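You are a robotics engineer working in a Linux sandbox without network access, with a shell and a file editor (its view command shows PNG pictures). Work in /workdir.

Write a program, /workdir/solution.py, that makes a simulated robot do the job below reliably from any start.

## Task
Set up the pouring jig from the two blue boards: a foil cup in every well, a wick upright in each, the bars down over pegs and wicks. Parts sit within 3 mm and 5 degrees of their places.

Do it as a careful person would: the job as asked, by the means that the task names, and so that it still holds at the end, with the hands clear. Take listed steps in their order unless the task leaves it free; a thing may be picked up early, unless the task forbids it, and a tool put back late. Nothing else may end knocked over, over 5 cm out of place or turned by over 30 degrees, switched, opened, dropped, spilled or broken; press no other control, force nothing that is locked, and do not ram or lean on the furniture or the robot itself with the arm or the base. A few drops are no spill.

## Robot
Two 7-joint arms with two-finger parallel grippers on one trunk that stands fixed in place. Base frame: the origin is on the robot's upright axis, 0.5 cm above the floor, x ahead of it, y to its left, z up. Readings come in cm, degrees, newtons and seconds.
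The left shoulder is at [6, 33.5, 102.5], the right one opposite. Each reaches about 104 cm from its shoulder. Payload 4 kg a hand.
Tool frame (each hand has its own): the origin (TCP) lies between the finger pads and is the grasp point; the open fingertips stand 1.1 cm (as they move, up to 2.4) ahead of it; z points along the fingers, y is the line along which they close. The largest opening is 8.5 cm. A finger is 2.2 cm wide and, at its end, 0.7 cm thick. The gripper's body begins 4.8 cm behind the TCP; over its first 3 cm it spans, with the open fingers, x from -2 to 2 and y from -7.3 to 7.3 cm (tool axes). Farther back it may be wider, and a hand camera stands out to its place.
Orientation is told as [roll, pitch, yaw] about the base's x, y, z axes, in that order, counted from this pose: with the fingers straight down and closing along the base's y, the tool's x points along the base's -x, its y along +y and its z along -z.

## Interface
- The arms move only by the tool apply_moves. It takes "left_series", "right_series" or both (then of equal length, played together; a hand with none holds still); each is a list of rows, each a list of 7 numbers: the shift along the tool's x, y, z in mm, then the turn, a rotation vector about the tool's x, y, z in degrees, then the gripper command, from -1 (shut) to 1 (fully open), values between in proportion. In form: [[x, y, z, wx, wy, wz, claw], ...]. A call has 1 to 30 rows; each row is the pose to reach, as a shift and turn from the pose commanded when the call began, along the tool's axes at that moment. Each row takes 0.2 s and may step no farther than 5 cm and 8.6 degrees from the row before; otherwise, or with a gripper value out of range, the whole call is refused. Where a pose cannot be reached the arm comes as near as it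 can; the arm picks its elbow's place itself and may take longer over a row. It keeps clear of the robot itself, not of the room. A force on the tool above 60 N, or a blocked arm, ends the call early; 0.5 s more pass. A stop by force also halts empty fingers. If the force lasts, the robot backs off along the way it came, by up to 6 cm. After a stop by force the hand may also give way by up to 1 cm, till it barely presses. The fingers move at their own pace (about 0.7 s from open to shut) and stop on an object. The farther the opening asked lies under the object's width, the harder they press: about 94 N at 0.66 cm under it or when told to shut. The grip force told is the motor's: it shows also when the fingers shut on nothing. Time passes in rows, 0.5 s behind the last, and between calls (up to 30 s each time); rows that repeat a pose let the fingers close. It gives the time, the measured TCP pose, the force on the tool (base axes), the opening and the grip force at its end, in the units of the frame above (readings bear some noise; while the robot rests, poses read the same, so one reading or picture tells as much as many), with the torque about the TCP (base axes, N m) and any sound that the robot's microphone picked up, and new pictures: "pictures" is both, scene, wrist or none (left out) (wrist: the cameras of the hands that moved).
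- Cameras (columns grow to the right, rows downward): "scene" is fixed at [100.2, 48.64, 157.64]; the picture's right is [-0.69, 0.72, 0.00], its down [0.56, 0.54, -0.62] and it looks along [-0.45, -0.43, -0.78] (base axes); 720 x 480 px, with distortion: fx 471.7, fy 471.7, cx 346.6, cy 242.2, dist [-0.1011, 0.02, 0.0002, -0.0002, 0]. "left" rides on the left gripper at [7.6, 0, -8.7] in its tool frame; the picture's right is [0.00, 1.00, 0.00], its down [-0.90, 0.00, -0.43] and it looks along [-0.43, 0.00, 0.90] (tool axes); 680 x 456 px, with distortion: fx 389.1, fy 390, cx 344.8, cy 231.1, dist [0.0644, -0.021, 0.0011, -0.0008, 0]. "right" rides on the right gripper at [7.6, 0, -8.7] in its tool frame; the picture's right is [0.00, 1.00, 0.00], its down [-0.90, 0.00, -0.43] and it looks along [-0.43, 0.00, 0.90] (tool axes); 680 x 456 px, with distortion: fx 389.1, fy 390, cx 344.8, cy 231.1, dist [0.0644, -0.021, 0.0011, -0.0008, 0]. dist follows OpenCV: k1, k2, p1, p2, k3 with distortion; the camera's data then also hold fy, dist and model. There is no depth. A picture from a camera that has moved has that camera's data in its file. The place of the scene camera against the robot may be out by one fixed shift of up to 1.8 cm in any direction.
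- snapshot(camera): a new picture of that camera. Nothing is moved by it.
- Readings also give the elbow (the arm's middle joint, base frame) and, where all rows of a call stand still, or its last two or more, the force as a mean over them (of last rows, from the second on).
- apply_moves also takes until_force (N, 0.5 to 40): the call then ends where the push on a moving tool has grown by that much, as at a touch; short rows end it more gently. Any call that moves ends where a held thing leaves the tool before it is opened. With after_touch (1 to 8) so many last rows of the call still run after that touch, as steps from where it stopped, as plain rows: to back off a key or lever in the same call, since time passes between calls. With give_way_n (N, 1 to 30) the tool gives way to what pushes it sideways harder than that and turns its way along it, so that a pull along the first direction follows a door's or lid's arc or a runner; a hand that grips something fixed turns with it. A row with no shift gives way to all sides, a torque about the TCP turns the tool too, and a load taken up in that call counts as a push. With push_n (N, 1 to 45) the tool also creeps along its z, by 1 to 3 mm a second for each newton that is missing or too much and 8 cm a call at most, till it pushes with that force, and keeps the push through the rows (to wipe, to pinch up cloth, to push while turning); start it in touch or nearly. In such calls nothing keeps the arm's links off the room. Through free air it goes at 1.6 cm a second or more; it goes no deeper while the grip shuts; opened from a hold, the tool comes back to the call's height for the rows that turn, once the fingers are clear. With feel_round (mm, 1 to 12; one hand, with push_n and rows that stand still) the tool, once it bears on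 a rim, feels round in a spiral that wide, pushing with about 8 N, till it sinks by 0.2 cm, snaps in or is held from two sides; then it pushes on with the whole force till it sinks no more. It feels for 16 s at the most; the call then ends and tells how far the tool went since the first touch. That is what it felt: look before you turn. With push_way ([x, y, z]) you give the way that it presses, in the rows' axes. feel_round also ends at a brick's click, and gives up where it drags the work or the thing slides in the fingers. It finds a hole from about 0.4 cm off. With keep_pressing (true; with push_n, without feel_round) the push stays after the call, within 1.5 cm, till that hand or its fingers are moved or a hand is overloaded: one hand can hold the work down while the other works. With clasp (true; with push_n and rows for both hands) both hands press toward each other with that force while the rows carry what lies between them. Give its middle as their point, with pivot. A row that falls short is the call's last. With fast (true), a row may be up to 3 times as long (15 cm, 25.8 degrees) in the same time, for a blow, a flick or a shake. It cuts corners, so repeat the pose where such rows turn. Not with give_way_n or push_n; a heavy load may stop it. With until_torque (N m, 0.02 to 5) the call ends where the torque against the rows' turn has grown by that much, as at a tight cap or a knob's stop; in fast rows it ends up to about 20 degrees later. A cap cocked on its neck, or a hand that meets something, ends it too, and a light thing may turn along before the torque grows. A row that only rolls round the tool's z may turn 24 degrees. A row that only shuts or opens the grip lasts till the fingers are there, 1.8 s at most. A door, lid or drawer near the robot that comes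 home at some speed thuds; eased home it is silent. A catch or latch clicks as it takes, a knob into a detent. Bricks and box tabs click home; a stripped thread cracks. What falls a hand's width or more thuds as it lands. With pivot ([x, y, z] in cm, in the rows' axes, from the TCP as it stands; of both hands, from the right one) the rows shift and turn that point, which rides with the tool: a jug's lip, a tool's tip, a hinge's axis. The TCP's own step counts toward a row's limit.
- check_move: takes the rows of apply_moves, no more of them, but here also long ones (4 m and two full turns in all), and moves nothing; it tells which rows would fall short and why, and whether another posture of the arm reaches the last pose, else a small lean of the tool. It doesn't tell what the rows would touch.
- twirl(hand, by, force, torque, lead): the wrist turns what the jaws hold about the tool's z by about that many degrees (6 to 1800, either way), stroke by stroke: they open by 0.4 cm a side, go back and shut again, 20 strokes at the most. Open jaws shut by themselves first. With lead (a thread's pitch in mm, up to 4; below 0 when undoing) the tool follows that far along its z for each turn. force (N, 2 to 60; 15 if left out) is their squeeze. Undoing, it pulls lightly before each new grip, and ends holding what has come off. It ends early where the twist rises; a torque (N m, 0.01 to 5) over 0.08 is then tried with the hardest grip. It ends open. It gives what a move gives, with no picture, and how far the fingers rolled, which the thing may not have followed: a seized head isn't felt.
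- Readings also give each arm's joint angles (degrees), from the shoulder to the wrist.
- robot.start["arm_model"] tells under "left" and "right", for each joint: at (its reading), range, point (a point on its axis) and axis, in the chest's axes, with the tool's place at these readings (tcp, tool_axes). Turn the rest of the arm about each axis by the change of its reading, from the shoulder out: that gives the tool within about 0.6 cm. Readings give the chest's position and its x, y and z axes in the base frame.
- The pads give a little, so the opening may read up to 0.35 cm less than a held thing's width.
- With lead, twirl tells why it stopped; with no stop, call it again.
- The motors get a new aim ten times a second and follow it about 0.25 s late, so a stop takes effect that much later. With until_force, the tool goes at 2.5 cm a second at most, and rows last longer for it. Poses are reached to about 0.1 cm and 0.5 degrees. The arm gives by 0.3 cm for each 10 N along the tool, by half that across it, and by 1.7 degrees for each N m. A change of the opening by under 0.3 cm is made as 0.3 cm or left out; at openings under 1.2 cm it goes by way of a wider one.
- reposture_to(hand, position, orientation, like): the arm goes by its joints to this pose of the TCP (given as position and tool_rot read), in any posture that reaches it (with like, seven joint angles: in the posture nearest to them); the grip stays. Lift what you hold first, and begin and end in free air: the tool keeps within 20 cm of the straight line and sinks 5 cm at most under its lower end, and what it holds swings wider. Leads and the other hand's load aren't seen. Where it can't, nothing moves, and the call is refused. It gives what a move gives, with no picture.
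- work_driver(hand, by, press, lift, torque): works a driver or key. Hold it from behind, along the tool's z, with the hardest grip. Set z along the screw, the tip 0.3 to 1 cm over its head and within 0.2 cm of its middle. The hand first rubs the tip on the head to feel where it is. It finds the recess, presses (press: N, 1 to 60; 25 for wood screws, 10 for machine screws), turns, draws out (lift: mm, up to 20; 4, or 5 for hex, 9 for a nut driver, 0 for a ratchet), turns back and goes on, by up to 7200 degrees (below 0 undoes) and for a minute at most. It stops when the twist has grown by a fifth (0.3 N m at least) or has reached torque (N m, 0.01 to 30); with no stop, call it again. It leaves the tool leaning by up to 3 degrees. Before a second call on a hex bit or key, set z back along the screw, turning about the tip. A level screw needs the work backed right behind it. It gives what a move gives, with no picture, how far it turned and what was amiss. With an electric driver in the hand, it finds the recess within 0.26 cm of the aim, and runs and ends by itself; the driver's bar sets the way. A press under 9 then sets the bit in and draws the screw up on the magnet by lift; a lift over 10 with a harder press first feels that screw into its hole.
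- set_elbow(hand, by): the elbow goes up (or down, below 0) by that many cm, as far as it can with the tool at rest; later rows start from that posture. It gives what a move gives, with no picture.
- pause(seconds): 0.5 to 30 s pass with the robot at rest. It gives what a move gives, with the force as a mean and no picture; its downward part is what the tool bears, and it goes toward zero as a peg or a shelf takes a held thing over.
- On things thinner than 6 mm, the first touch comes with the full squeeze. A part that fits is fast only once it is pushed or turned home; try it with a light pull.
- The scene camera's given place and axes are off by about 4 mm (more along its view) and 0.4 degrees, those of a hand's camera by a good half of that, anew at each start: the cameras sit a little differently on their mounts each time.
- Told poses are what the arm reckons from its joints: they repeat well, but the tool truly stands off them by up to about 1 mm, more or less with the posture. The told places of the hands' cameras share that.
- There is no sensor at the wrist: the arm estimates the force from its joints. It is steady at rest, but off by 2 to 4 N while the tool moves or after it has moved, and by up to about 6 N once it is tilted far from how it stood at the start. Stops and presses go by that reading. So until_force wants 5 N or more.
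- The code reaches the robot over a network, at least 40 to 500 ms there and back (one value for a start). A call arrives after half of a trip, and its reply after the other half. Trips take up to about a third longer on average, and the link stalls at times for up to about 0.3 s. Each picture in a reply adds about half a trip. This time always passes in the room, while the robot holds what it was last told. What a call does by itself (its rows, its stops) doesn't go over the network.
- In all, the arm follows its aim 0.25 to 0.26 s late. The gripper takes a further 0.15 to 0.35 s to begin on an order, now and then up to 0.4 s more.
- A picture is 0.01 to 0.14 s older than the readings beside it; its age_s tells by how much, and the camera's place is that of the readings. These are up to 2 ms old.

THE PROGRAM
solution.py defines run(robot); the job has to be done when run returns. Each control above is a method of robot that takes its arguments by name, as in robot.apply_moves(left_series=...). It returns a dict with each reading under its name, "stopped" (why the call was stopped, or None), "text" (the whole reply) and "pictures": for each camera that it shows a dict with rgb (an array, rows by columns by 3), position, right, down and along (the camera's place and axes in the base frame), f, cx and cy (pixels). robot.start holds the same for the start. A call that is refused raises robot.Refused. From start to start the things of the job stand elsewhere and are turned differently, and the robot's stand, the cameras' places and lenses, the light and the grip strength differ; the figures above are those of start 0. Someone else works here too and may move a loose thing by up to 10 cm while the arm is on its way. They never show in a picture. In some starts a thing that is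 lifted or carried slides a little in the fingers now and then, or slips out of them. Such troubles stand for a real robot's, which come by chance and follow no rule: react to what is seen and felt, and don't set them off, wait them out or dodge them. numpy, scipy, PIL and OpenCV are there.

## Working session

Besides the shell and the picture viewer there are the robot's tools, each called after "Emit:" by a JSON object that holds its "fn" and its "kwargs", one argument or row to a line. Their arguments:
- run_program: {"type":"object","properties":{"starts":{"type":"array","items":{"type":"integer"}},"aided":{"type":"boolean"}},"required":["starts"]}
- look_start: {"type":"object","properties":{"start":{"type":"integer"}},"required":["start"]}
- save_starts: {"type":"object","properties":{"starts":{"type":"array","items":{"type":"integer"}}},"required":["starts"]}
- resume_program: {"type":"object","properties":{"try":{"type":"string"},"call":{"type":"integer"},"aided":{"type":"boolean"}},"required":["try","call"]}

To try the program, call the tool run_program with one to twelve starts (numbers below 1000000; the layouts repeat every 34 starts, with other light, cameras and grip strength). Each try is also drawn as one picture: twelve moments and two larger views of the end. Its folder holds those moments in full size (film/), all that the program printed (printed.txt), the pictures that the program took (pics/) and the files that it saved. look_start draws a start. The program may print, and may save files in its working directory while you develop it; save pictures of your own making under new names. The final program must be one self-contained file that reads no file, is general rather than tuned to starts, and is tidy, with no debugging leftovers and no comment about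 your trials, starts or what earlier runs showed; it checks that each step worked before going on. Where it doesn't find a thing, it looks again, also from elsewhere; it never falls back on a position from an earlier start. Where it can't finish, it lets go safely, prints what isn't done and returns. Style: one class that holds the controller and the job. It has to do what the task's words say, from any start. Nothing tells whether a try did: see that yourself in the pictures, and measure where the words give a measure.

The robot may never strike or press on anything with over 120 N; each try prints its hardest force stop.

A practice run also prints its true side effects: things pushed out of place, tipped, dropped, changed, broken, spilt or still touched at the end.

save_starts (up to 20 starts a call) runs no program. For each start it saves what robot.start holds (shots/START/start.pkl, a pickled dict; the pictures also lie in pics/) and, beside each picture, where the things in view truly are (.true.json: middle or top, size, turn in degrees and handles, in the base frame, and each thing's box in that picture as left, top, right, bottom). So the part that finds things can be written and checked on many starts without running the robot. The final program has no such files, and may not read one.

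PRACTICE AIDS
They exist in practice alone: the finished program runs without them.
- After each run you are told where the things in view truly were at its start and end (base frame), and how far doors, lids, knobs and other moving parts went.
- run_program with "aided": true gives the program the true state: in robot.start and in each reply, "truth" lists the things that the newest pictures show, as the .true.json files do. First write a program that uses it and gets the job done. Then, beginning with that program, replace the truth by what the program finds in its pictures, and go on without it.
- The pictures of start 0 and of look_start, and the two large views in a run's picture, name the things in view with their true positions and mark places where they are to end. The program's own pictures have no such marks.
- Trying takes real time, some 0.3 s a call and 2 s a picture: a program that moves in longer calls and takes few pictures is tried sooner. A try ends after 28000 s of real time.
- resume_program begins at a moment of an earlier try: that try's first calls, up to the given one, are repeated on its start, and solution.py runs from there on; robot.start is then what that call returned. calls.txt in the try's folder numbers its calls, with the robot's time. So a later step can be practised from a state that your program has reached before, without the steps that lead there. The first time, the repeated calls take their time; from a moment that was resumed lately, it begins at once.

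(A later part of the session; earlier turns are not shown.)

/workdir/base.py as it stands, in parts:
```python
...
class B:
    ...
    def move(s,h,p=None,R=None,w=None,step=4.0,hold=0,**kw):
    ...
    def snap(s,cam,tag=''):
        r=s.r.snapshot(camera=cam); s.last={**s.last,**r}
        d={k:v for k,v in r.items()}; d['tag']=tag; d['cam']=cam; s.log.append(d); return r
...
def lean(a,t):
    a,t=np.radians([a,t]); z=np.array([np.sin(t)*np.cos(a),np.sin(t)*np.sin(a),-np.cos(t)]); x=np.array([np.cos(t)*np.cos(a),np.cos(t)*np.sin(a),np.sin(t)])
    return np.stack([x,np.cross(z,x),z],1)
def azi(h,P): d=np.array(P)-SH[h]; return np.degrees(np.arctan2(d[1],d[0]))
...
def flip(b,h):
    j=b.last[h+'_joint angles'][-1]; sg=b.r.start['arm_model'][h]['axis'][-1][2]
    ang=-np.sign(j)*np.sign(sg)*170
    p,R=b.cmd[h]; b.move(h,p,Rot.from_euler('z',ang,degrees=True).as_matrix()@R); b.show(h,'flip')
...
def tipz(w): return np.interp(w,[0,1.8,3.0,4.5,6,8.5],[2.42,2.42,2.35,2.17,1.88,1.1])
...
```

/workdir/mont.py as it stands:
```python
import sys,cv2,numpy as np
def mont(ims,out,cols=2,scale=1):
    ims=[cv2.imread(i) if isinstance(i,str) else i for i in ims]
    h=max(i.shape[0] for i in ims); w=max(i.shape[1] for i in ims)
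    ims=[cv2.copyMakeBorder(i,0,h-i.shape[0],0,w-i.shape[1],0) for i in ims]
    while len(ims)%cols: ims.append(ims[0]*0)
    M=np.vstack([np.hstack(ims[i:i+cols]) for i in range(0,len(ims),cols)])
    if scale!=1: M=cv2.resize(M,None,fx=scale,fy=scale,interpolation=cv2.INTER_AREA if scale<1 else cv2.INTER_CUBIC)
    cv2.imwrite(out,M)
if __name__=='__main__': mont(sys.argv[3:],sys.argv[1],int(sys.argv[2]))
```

Emit:
{"fn": "run_program", "kwargs": {
  "starts": [0],
  "aided": true
}}

```text
start 0: the program ran to its end; ended at 194 s after 182 calls; force stops 0; side effects: none; picture: runs/010_start0/film.png
truly, at the start (base frame, cm): pouring jig middle [70.5, 4.2, 78.2], turned -91.0 degrees; pleated foil cup middle [62.7, 37.6, 77.1], turned -91.0 degrees; pleated foil cup middle [59.2, 32.0, 76.9], turned -25.0 degrees; pleated foil cup middle [62.4, 24.0, 77.1], turned -45.0 degrees; pleated foil cup middle [69.3, 37.5, 77.1], turned -22.0 degrees; pleated foil cup middle [69.1, 30.7, 77.1], turned 1.0 degrees; pleated foil cup middle [71.1, 20.7, 77.1], turned -86.0 degrees; pleated foil cup middle [78.1, 36.8, 77.1], turned -74.0 degrees; pleated foil cup middle [78.3, 24.4, 77.1], turned -55.0 degrees; long straight wick middle [59.6, -12.1, 77.2], turned 73.0 degrees; long straight wick middle [78.1, -11.0, 77.2], turned 36.0 degrees; long straight wick middle [68.6, -18.7, 78.0], turned -17.0 degrees; long straight wick middle [77.2, -16.3, 78.0], turned -43.0 degrees; long straight wick middle [76.8, -22.3, 78.0], turned -129.0 degrees; long straight wick middle [58.6, -30.5, 77.2], turned 9.0 degrees; long straight wick middle [59.2, -22.5, 77.2], turned 153.0 degrees
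truly, at the end (base frame, cm): pouring jig middle [70.5, 4.2, 78.2], turned -91.0 degrees; pleated foil cup middle [74.3, 38.8, 77.1], turned -114.0 degrees; pleated foil cup middle [59.8, 31.8, 76.3], turned -28.0 degrees; pleated foil cup middle [68.0, 25.3, 77.1], turned -59.0 degrees; pleated foil cup middle [77.7, 36.7, 77.1], turned -34.0 degrees; pleated foil cup middle [76.1, 30.2, 77.1], turned -13.0 degrees; pleated foil cup middle [76.5, 19.7, 77.1], turned -105.0 degrees; pleated foil cup middle [85.1, 34.7, 77.1], turned -84.0 degrees; pleated foil cup middle [83.9, 21.9, 77.1], turned -67.0 degrees; long straight wick middle [59.6, -12.1, 77.2], turned 73.0 degrees; long straight wick middle [78.1, -11.0, 77.2], turned 36.0 degrees; long straight wick middle [68.6, -18.7, 78.0], turned -17.0 degrees; long straight wick middle [77.2, -16.3, 78.0], turned -43.0 degrees; long straight wick middle [76.8, -22.3, 78.0], turned -129.0 degrees; long straight wick middle [58.6, -30.5, 77.2], turned 9.0 degrees; long straight wick middle [59.2, -22.5, 77.2], turned 153.0 degrees

grip 35.1 1.68 0.0 [0.6, 1.3, -0.1]
lift []
carried []
down 41.0 1.68 0.0 [0.6, 1.1, -0.2]
after []
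---- cup [69.1 30.7 77.1] 25 1.6 0.8
in 45.4 0.0 74.7 [1.1, 1.3, -0.1]
grip 46.6 1.6 0.0 [0.9, 1.3, 0.0]
lift []
carried []
down 53.1 1.6 0.1 [1.0, 1.0, -0.3]
after []
---- cup [71.1 20.7 77.1] 15 2.0 0.9
in 60.4 0.0 74.4 [0.4, 0.3, 1.0]
grip 61.8 2.0 0.1 [0.4, 0.3, 1.1]
lift []
carried []
down 67.5 2.0 0.0 [0.9, 1.3, -0.2]
after []
---- cup [78.1 36.8 77.1] 20 2.0 1.0
in 74.2 0.0 83.6 [1.1, 0.9, 1.6]
grip 75.4 2.04 0.1 [0.5, 1.1, 2.7]
lift [(array([-0.3, -0.1,  2.9]), 0)]
carried [(array([-0.3,  0. ,  2.9]), 0)]
down 79.8 2.04 0.0 [0.4, 0.3, 0.4]
after [(array([-0.4, -0.1,  0. ]), 0)]
---- cup [78.3 24.4 77.1] 25 1.9 1.0
in 85.0 0.0 74.6 [2.1, 1.1, 1.1]
grip 86.1 1.88 0.0 [2.2, 1.1, 0.8]
lift []
carried []
down 92.2 1.88 0.0 [1.3, 0.6, -0.7]
after []
1.0 [-0.06  0.    0.  ] [ 0.    0.03 -0.05] [-0.07 -0.03  0.  ] [0.03 0.03 0.02] [0.03 0.03 0.01]
1.0 [-0.13 -0.02 -0.02] [-0.04 -0.02 -0.06] [-0.   -0.01  0.01] [0.04 0.02 0.01] [0.04 0.01 0.04]
1.0 [ 0.04 -0.03 -0.04] [-0.02 -0.01 -0.05] [-0.01  0.02  0.02] [-0.01  0.02  0.02] [ 0.07 -0.09  0.03]
1.0 [-0.01 -0.01 -0.01] [ 0.04 -0.01 -0.03] [ 0.04 -0.02  0.07] [-0.13 -0.01 -0.04] [0.07 0.01 0.03]
1.0 [-0.01  0.1   0.04] [-0.03  0.02  0.01] [-0.02  0.02  0.  ] [ 0.07 -0.08  0.  ] [-0.01  0.02  0.01]
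1.0 [-0.09 -0.02  0.06] [-0.01  0.   -0.02] [0.   0.   0.02] [0.   0.   0.03] [-0.02  0.   -0.09]
1.0 [-0.03  0.08 -0.03] [-0.03  0.03 -0.06] [ 0.02 -0.06  0.07] [-0.02  0.05 -0.01] [-0.03  0.04 -0.03]
1.0 [-0.11 -0.01  0.03] [-0.02  0.04 -0.05] [-0.02  0.04  0.06] [ 0.05 -0.04 -0.02] [-0.01  0.06 -0.03]
0.6 [-0.09  0.   -0.08] [-0.06  0.02 -0.01] [-0.04  0.03  0.04] [ 0.01 -0.02  0.01] [0.01 0.   0.02]
0.6 [-0.05  0.07  0.04] [-0.06  0.04  0.03] [-0.07  0.02  0.02] [ 0.02 -0.06  0.03] [ 0.01 -0.05  0.01]
0.6 [0.   0.12 0.05] [-0.04  0.04  0.02] [-0.01  0.07  0.05] [-0.02 -0.08 -0.06] [-0.01  0.06  0.05]
0.6 [-0.08  0.06 -0.01] [-0.06  0.03  0.02] [-0.06  0.02  0.02] [ 0.07 -0.02  0.02] [-0.01  0.06  0.01]
0.6 [-0.09 -0.01  0.03] [-0.02  0.03 -0.01] [-0.01  0.04  0.04] [-0.07 -0.05  0.06] [ 0.01  0.05 -0.01]
0.6 [-0.12 -0.    0.1 ] [-0.08  0.01  0.04] [-0.06  0.01  0.08] [ 0.09  0.02 -0.01] [-0.02 -0.04 -0.06]
0.6 [-0.03  0.02  0.04] [-0.03 -0.03  0.06] [-0.03 -0.01  0.08] [-0.05 -0.01 -0.05] [ 0.04  0.08 -0.03]
0.6 [-0.01 -0.04  0.  ] [-0.02 -0.01  0.03] [-0.02 -0.01  0.04] [-0.02 -0.01  0.05] [-0.04  0.   -0.06]
```

```bash
cd /workdir; head -24 runs/010_start0/printed.txt | cut -c1-100
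```

```text
flip left t 6.9 pos [45.03, 40.01, 105.03] err [0.03 0.01 0.03] [-0.18  0.13  0.  ] F [-0.3, 1.0, 0.
---- cup [62.7 37.6 77.1] 10 1.75 0.9
in 10.3 0.0 73.3 [0.4, -0.4, 0.3]
grip 11.6 1.8 0.1 [1.2, 0.3, 3.6]
lift [(array([-0.3,  0. ,  0. ]), 0)]
carried [(array([-0.3,  0. ,  0. ]), 0)]
down 16.6 1.8 0.0 [0.0, 0.9, 0.4]
after []
---- cup [62.4 24.  77.1] 15 1.75 0.9
in 22.2 0.0 74.2 [0.2, 1.0, 0.5]
grip 23.4 1.8 0.4 [0.3, 1.3, 0.0]
lift []
carried []
down 27.5 1.8 0.0 [0.6, 1.6, -0.2]
after []
---- cup [69.3 37.5 77.1] 20 1.7 0.8
in 34.0 0.0 74.5 [0.8, 1.2, -0.3]
grip 35.1 1.68 0.0 [0.6, 1.3, -0.1]
lift []
carried []
down 41.0 1.68 0.0 [0.6, 1.1, -0.2]
after []
---- cup [69.1 30.7 77.1] 25 1.6 0.8
in 45.4 0.0 74.7 [1.1, 1.3, -0.1]
```

```bash
cd /workdir; cat base.py > solution.py; cat >> solution.py <<'E'
def run(robot):
    b=B(robot); h='left'
    b.move('left',[45,40,105]); flip(b,'left')
    T=[t for t in robot.start['truth'] if 'cup' in t['name'] and t['tilt']==0]
    for i,(t,w) in enumerate(zip(T,(None,3.4,3.5,3.3,3.45,3.35,3.4,None))):
        c=np.array(t['centre']); out=[]
        ws=[w]*12 if w else list(np.arange(3.4,2.7,-0.06))
        for k,wk in enumerate(ws):
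            if k%3==0:
                R=lean(azi(h,c)+(k//3-1.5)*7,20)
                tip=c+[0,0,0.15]+R[:,2]*0.2
                p=tip-R[:,2]*tipz(3.9)
                if k==0: b.move(h,p+[0,0,5],R,w=4.8)
                b.move(h,p,R,step=2)
            t0=b.last['clock']; r=b.move(h,w=wk,hold=2)
            out.append('%.2f/%.0f'%(r[h+'_gripper_width'],r[h+'_grip_force']))
            b.move(h,w=4.8)
            if r[h+'_grip_force']<1: out.append('LOST at %.2f'%wk); break
        print(i,w,*out)
        b.move(h,p+[0,0,5],R)
    b.move(h,b.cmd[h][0]+[-5,0,8],R); b.snap(h,'after')
E
```

```text
(no output)
```

Emit:
{"fn": "run_program", "kwargs": {
  "starts": [3,4,17,24],
  "aided": true
}}

```text
start 3: the program ran to its end; ended at 389 s after 233 calls; force stops 0; side effects: tl cup0 broken; tl cup7 broken; picture: runs/011_start3/film.png
truly, at the start (base frame, cm): pouring jig middle [63.4, 16.6, 78.9], turned -86.0 degrees; pleated foil cup middle [50.3, 51.6, 77.8], turned 21.0 degrees; pleated foil cup middle [53.9, 43.6, 77.8], turned -60.0 degrees; pleated foil cup middle [57.9, 35.0, 77.8], turned -148.0 degrees; pleated foil cup middle [59.6, 51.1, 77.8], turned -14.0 degrees; pleated foil cup middle [60.4, 44.4, 77.8], turned 9.0 degrees; pleated foil cup middle [68.5, 35.9, 77.8], turned 106.0 degrees; pleated foil cup middle [66.6, 48.6, 77.8], turned 55.0 degrees; pleated foil cup middle [67.4, 41.8, 77.8], turned 78.0 degrees; long straight wick middle [72.0, -6.1, 78.7], turned 99.0 degrees; long straight wick middle [58.0, -2.1, 78.7], turned 132.0 degrees; long straight wick middle [73.2, -2.4, 77.9], turned -141.0 degrees; long straight wick middle [61.8, 1.0, 77.9], turned -102.0 degrees; long straight wick middle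 [54.0, -8.1, 77.9], turned -14.0 degrees; long straight wick middle [54.1, -13.4, 77.9], turned -63.0 degrees; long straight wick middle [67.7, -7.5, 78.7], turned 176.0 degrees
truly, at the end (base frame, cm): pouring jig middle [63.4, 16.6, 78.9], turned -86.0 degrees; pleated foil cup middle [50.4, 51.6, 77.8], turned 21.0 degrees; pleated foil cup middle [53.9, 43.6, 77.8], turned -59.0 degrees; pleated foil cup middle [57.9, 35.0, 77.8], turned -148.0 degrees; pleated foil cup middle [59.8, 51.1, 77.8], turned -14.0 degrees; pleated foil cup middle [60.4, 44.4, 77.8], turned 8.0 degrees; pleated foil cup middle [68.6, 35.9, 77.8], turned 106.0 degrees; pleated foil cup middle [66.7, 48.6, 77.8], turned 55.0 degrees; pleated foil cup middle [67.5, 41.7, 77.8], turned 78.0 degrees; long straight wick middle [72.0, -6.1, 78.7], turned 99.0 degrees; long straight wick middle [58.0, -2.1, 78.7], turned 132.0 degrees; long straight wick middle [73.2, -2.4, 77.9], turned -141.0 degrees; long straight wick middle [61.8, 1.0, 77.9], turned -102.0 degrees; long straight wick middle [54.0, -8.1, 77.9], turned -14.0 degrees; long straight wick middle [54.1, -13.4, 77.9], turned -63.0 degrees; long straight wick middle [67.7, -7.5, 78.7], turned 176.0 degrees
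flip left t 6.7 pos [44.97, 40.04, 105.01] err [-0.03  0.04  0.01] [0.3  0.05 0.  ] F [-1.1, 0.0, 0.1] w 8.53 gf 0.1 J [1.2, 12.4, 14.4, 91.9, -2.9, 76.1, 3.6]
0 None 3.71/15 3.67/19 3.64/27 3.60/29 3.60/28 3.57/31 3.47/32 3.47/33 3.43/34 3.37/34 3.26/37 3.23/38
1 3.4 3.71/19 3.67/20 3.71/16 3.67/13 3.67/14 3.67/14 3.60/12 3.60/16 3.60/10 3.67/16 3.67/15 3.67/14
STOP stopped in row 3 (left hand): the held thing left the tool; the commanded pose is now the measured one
2 3.5 3.71/10 3.64/6 3.64/6 3.67/9 3.67/8 3.67/7 3.57/1 LOST at 3.50
3 3.3 3.64/24 3.64/20 3.64/20 3.64/25 3.64/20 3.64/21 3.64/20 3.64/20 3.64/20 3.60/12 3.60/14 3.57/14
4 3.45 3.71/16 3.71/15 3.71/14 3.77/16 3.77/15 3.77/14 3.71/13 3.71/14 3.71/14 3.67/11 3.64/13 3.64/13
5 3.35 3.71/21 3.67/20 3.67/20 3.64/12 3.64/13 3.60/14 3.67/20 3.64/19 3.64/20 3.71/21 3.67/21 3.67/21
6 3.4 3.71/16 3.71/14 3.67/19 3.64/13 3.64/14 3.64/14 3.71/18 3.71/20 3.71/19 3.71/21 3.71/20 3.71/20
7 None 3.67/19 3.67/21 3.67/27 3.64/27 3.60/27 3.47/30 3.47/32 3.47/34 3.43/34 3.37/37 3.33/40 3.26/40

start 4: the program ran to its end; ended at 87 s after 63 calls; force stops 0; side effects: tl cup0 broken; tl cup1 broken; tl cup2 broken; tl cup3 broken; tl cup4 broken; tl cup5 broken; picture: runs/011_start4/film.png
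truly, at the start (base frame, cm): pouring jig middle [66.3, 0.2, 78.6], turned -91.0 degrees; pleated foil cup middle [56.5, 33.0, 77.5], turned -91.0 degrees; pleated foil cup middle [56.3, 26.2, 77.5], turned -68.0 degrees; pleated foil cup middle [54.4, 17.0, 77.5], turned 28.0 degrees; pleated foil cup middle [63.1, 32.9, 77.5], turned -22.0 degrees; pleated foil cup middle [62.9, 26.1, 77.5], turned 1.0 degrees; pleated foil cup middle [62.8, 19.3, 77.5], turned 24.0 degrees; pleated foil cup middle [69.6, 29.3, 77.5], turned 47.0 degrees; pleated foil cup middle [70.3, 17.4, 77.5], turned -39.0 degrees; long straight wick middle [72.7, -17.5, 78.4], turned -156.0 degrees; long straight wick middle [70.2, -44.0, 77.6], turned 44.0 degrees; long straight wick middle [75.3, -26.0, 76.2], turned -119.0 degrees; long straight wick middle [67.6, -17.1, 78.4], turned 178.0 degrees; long straight wick middle [58.5, -25.9, 78.4], turned -65.0 degrees; long straight wick middle [56.0, -17.6, 78.4], turned 145.0 degrees; long straight wick middle [59.0, -15.2, 77.6], turned 119.0 degrees
truly, at the end (base frame, cm): pouring jig middle [66.3, 0.2, 78.6], turned -91.0 degrees; pleated foil cup middle [56.5, 33.0, 77.5], turned -86.0 degrees; pleated foil cup middle [56.3, 26.2, 77.5], turned -64.0 degrees; pleated foil cup middle [54.4, 17.0, 77.5], turned 28.0 degrees; pleated foil cup middle [63.2, 32.9, 77.5], turned -26.0 degrees; pleated foil cup middle [62.9, 26.1, 77.5], turned -3.0 degrees; pleated foil cup middle [62.8, 19.3, 77.5], turned 21.0 degrees; pleated foil cup middle [69.6, 29.3, 77.5], turned 47.0 degrees; pleated foil cup middle [70.5, 17.3, 77.5], turned -33.0 degrees; long straight wick middle [72.7, -17.5, 78.4], turned -156.0 degrees; long straight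 wick middle [70.2, -44.0, 77.6], turned 44.0 degrees; long straight wick middle [75.3, -26.0, 76.2], turned -119.0 degrees; long straight wick middle [67.6, -17.1, 78.4], turned 178.0 degrees; long straight wick middle [58.5, -25.9, 78.4], turned -65.0 degrees; long straight wick middle [56.0, -17.6, 78.4], turned 145.0 degrees; long straight wick middle [59.0, -15.2, 77.6], turned 119.0 degrees
flip left t 6.7 pos [44.96, 39.99, 104.97] err [-0.04 -0.01 -0.03] [-0.3   0.05  0.3 ] F [-0.2, 3.4, -0.4] w 8.5 gf 0.0 J [-23.6, 13.5, -16.6, 91.0, 3.7, 76.2, 16.3]
STOP stopped in row 3 (left hand): the held thing left the tool; the commanded pose is now the measured one
0 None 3.43/0 LOST at 3.40
STOP stopped in row 3 (left hand): the held thing left the tool; the commanded pose is now the measured one
1 3.4 3.43/0 LOST at 3.40
STOP stopped in row 3 (left hand): the held thing left the tool; the commanded pose is now the measured one
2 3.5 3.55/0 LOST at 3.50
3 3.3 3.24/4 3.35/1 3.31/1 LOST at 3.30
STOP stopped in row 3 (left hand): the held thing left the tool; the commanded pose is now the measured one
4 3.45 3.47/4 3.47/0 LOST at 3.45
STOP stopped in row 3 (left hand): the held thing left the tool; the commanded pose is now the measured one
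5 3.35 3.35/0 LOST at 3.35
STOP stopped in row 3 (left hand): the held thing left the tool; the commanded pose is now the measured one
6 3.4 3.55/4 3.35/0 LOST at 3.40
STOP stopped in row 3 (left hand): the held thing left the tool; the commanded pose is now the measured one
7 None 3.51/3 3.39/4 3.39/3 3.35/4 3.28/4 3.12/0 LOST at 3.10

start 17: the program ran to its end; ended at 350 s after 244 calls; force stops 0; side effects: tl cup0 broken; tl cup7 broken; picture: runs/011_start17/film.png
truly, at the start (base frame, cm): pouring jig middle [72.1, 7.6, 78.2], turned -87.0 degrees; pleated foil cup middle [60.2, 41.3, 77.1], turned -88.0 degrees; pleated foil cup middle [60.4, 34.5, 77.1], turned -65.0 degrees; pleated foil cup middle [60.6, 27.7, 77.1], turned -42.0 degrees; pleated foil cup middle [65.7, 43.8, 77.1], turned -6.0 degrees; pleated foil cup middle [67.0, 34.7, 77.1], turned 4.0 degrees; pleated foil cup middle [67.2, 27.9, 77.1], turned 27.0 degrees; pleated foil cup middle [73.5, 38.3, 77.1], turned 50.0 degrees; pleated foil cup middle [74.6, 27.3, 77.1], turned -71.0 degrees; long straight wick middle [81.3, -15.8, 77.2], turned 117.0 degrees; long straight wick middle [79.7, -11.5, 78.0], turned 32.0 degrees; long straight wick middle [74.7, -18.7, 78.0], turned -25.0 degrees; long straight wick middle [66.2, -7.0, 75.9], turned 5.0 degrees; long straight wick middle [78.3, -36.0, 77.2], turned -54.0 degrees; long straight wick middle [61.6, -11.9, 77.2], turned 44.0 degrees; long straight wick middle [63.1, -35.1, 77.2], turned 164.0 degrees
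truly, at the end (base frame, cm): pouring jig middle [72.1, 7.6, 78.2], turned -87.0 degrees; pleated foil cup middle [60.3, 41.4, 77.1], turned -88.0 degrees; pleated foil cup middle [60.5, 34.5, 77.1], turned -65.0 degrees; pleated foil cup middle [60.6, 27.7, 77.1], turned -43.0 degrees; pleated foil cup middle [65.9, 43.9, 77.1], turned -6.0 degrees; pleated foil cup middle [67.1, 34.7, 77.1], turned 4.0 degrees; pleated foil cup middle [67.3, 27.9, 77.1], turned 27.0 degrees; pleated foil cup middle [73.6, 38.3, 77.1], turned 49.0 degrees; pleated foil cup middle [74.8, 27.3, 77.1], turned -71.0 degrees; long straight wick middle [81.3, -15.8, 77.2], turned 117.0 degrees; long straight wick middle [79.7, -11.5, 78.0], turned 32.0 degrees; long straight wick middle [74.7, -18.7, 78.0], turned -25.0 degrees; long straight wick middle [66.2, -7.0, 75.9], turned 5.0 degrees; long straight wick middle [78.3, -36.0, 77.2], turned -54.0 degrees; long straight wick middle [61.6, -11.9, 77.2], turned 44.0 degrees; long straight wick middle [63.1, -35.1, 77.2], turned 164.0 degrees
flip left t 6.7 pos [44.97, 39.99, 105.0] err [-0.03 -0.01  0.  ] [ 0.1  -0.02 -0.  ] F [-1.3, -1.0, -0.8] w 8.51 gf 0.1 J [-23.3, 13.4, -16.7, 91.1, 4.2, 76.1, 16.0]
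0 None 3.75/12 3.75/14 3.73/18 3.73/19 3.68/22 3.68/23 3.61/24 3.56/26 3.52/26 3.45/26 3.45/27 3.40/28
1 3.4 3.75/12 3.75/15 3.75/14 3.75/15 3.75/15 3.75/15 3.73/12 3.73/10 3.73/10 3.68/12 3.68/11 3.68/10
2 3.5 3.75/8 3.75/10 3.75/10 3.75/10 3.75/10 3.75/10 3.73/8 3.73/9 3.73/9 3.68/8 3.73/6 3.68/9
3 3.3 3.73/19 3.73/18 3.73/18 3.68/14 3.68/14 3.63/15 3.68/17 3.68/15 3.68/15 3.75/16 3.73/19 3.73/18
4 3.45 3.68/9 3.68/10 3.68/10 3.73/12 3.75/11 3.75/9 3.75/11 3.75/10 3.75/13 3.75/10 3.75/10 3.75/9
5 3.35 3.68/11 3.68/14 3.68/13 3.73/13 3.73/14 3.73/15 3.75/16 3.75/14 3.75/14 3.73/13 3.73/13 3.73/15
6 3.4 3.75/12 3.75/14 3.75/14 3.68/12 3.68/11 3.68/10 3.68/9 3.68/10 3.68/10 3.75/13 3.75/14 3.75/14
7 None 3.75/15 3.75/14 3.73/19 3.73/19 3.68/22 3.63/22 3.61/22 3.56/24 3.47/25 3.45/26 3.40/27 3.36/27

start 24: the program ran to its end; ended at 360 s after 244 calls; force stops 0; side effects: tl cup0 broken; tl cup7 broken; picture: runs/011_start24/film.png
truly, at the start (base frame, cm): pouring jig middle [71.0, 12.5, 77.8], turned -91.0 degrees; pleated foil cup middle [60.5, 48.3, 76.7], turned 152.0 degrees; pleated foil cup middle [60.9, 40.0, 76.7], turned -61.0 degrees; pleated foil cup middle [62.9, 32.4, 76.7], turned -41.0 degrees; pleated foil cup middle [68.9, 46.3, 76.7], turned -18.0 degrees; pleated foil cup middle [69.2, 39.5, 76.7], turned 5.0 degrees; pleated foil cup middle [69.5, 32.7, 76.7], turned 28.0 degrees; pleated foil cup middle [77.5, 49.8, 76.7], turned 67.0 degrees; pleated foil cup middle [77.3, 30.6, 76.7], turned -77.0 degrees; long straight wick middle [73.6, -13.5, 77.6], turned 72.0 degrees; long straight wick middle [68.2, -7.7, 77.6], turned 76.0 degrees; long straight wick middle [59.4, -15.5, 76.8], turned -28.0 degrees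; long straight wick middle [59.3, -6.0, 76.8], turned 35.0 degrees; long straight wick middle [70.4, -33.1, 75.5], turned 156.0 degrees; long straight wick middle [74.1, -7.1, 77.6], turned 56.0 degrees; long straight wick middle [76.1, -31.1, 76.8], turned 97.0 degrees
truly, at the end (base frame, cm): pouring jig middle [71.0, 12.5, 77.8], turned -91.0 degrees; pleated foil cup middle [60.6, 48.3, 76.7], turned 152.0 degrees; pleated foil cup middle [60.9, 40.0, 76.7], turned -61.0 degrees; pleated foil cup middle [62.9, 32.3, 76.7], turned -42.0 degrees; pleated foil cup middle [68.9, 46.2, 76.7], turned -18.0 degrees; pleated foil cup middle [69.3, 39.4, 76.7], turned 5.0 degrees; pleated foil cup middle [69.7, 32.6, 76.7], turned 27.0 degrees; pleated foil cup middle [77.6, 49.8, 76.7], turned 68.0 degrees; pleated foil cup middle [77.5, 30.5, 76.7], turned -77.0 degrees; long straight wick middle [73.6, -13.5, 77.6], turned 72.0 degrees; long straight wick middle [68.2, -7.7, 77.6], turned 76.0 degrees; long straight wick middle [59.4, -15.5, 76.8], turned -28.0 degrees; long straight wick middle [59.3, -6.0, 76.8], turned 35.0 degrees; long straight wick middle [70.4, -33.1, 75.5], turned 156.0 degrees; long straight wick middle [74.1, -7.1, 77.6], turned 56.0 degrees; long straight wick middle [76.1, -31.1, 76.8], turned 97.0 degrees
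flip left t 6.2 pos [45.0, 39.92, 104.98] err [ 0.   -0.08 -0.02] [-0.18  0.13  0.  ] F [1.3, -2.2, -1.0] w 8.51 gf 0.2 J [123.6, -18.9, 121.4, 92.7, 16.2, 77.9, 5.5]
0 None 3.76/22 3.76/24 3.72/30 3.69/30 3.69/29 3.69/35 3.65/32 3.55/42 3.51/32 3.51/48 3.48/50 3.48/50
1 3.4 3.76/21 3.76/20 3.76/20 3.76/19 3.76/20 3.76/19 3.72/15 3.69/17 3.69/18 3.69/18 3.69/18 3.69/18
2 3.5 3.76/14 3.76/14 3.76/14 3.76/14 3.76/14 3.76/14 3.69/9 3.69/12 3.69/7 3.76/12 3.76/11 3.76/11
3 3.3 3.69/24 3.69/24 3.69/24 3.76/25 3.72/30 3.72/28 3.76/29 3.76/28 3.76/29 3.69/26 3.72/25 3.72/24
4 3.45 3.72/16 3.72/15 3.72/14 3.76/18 3.76/19 3.76/19 3.76/19 3.76/18 3.76/18 3.72/16 3.72/14 3.72/15
5 3.35 3.72/20 3.72/20 3.72/19 3.76/24 3.76/24 3.76/24 3.76/24 3.76/25 3.76/24 3.69/20 3.69/21 3.69/22
6 3.4 3.76/19 3.76/20 3.76/20 3.76/20 3.76/20 3.76/19 3.72/20 3.72/21 3.72/17 3.65/16 3.69/15 3.65/14
7 None 3.76/20 3.76/23 3.72/29 3.69/29 3.69/29 3.69/30 3.65/32 3.59/40 3.48/31 3.48/46 3.44/49 3.40/50
```

```bash
cd /workdir; python3 mont.py v/a.png 2 $(for s in 3 4 17 24; do ls runs/011_start$s/pics/*.png | tail -1; done); head -30 runs/011_start4/calls.txt
```

```text
1 1.7 s apply_moves
2 6.7 s apply_moves
3 8.7 s apply_moves
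4 9.8 s apply_moves
5 11.7 s apply_moves
6 12.8 s apply_moves
7 13.8 s apply_moves
8 14.8 s apply_moves
9 15.9 s apply_moves
10 18.1 s apply_moves
11 19.4 s apply_moves
12 20.4 s apply_moves
13 21.6 s apply_moves
14 22.7 s apply_moves
15 24.7 s apply_moves
16 25.9 s apply_moves
17 26.9 s apply_moves
18 28.6 s apply_moves
19 29.7 s apply_moves
20 31.3 s apply_moves
21 32.6 s apply_moves
22 34.2 s apply_moves
23 35.4 s apply_moves
24 36.9 s apply_moves
25 38.1 s apply_moves
26 39.0 s apply_moves
27 40.0 s apply_moves
28 41.1 s apply_moves
29 42.5 s apply_moves
30 43.7 s apply_moves
```

View /workdir/v/a.png

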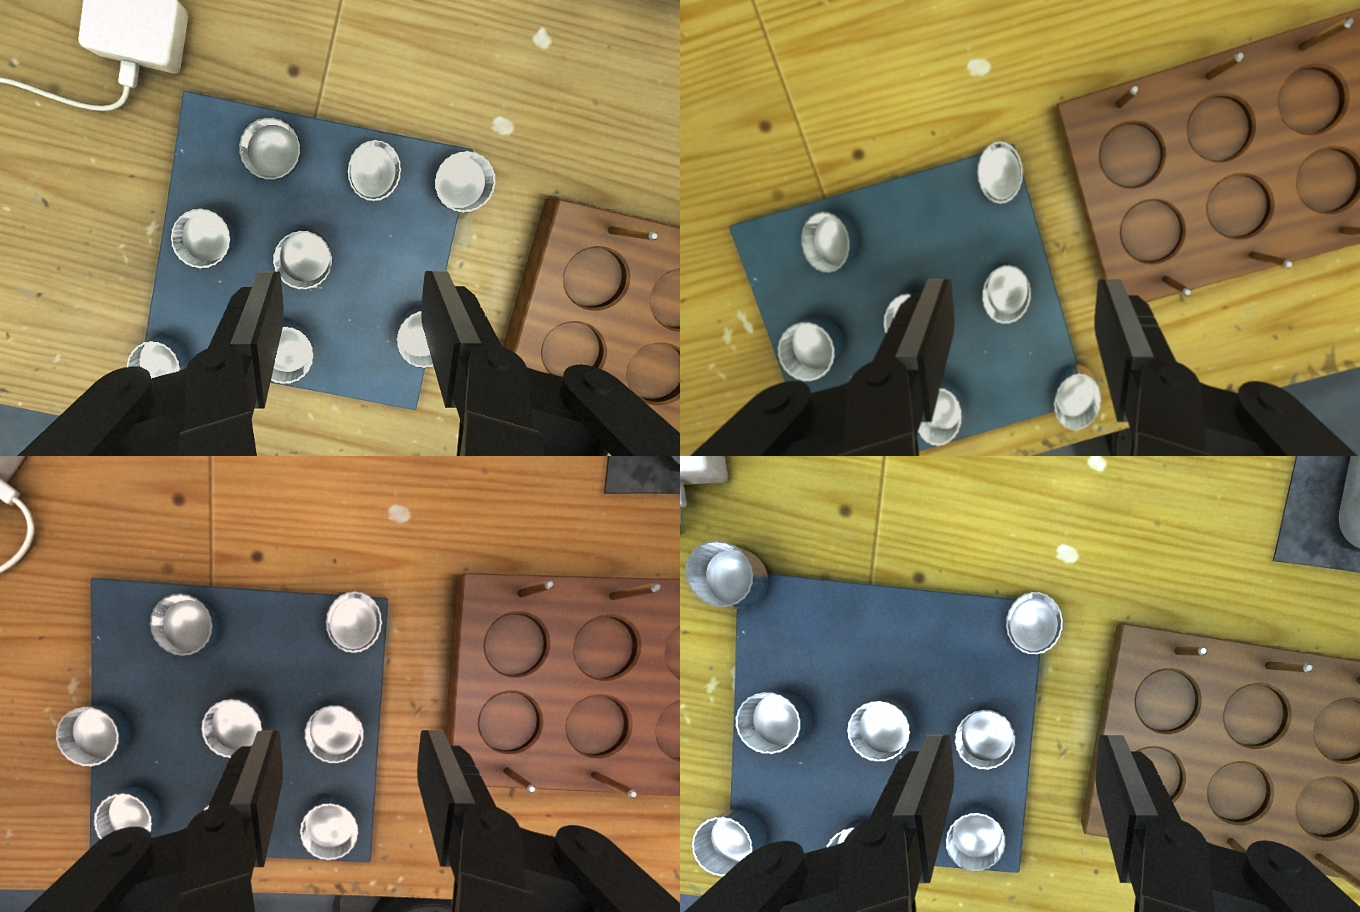

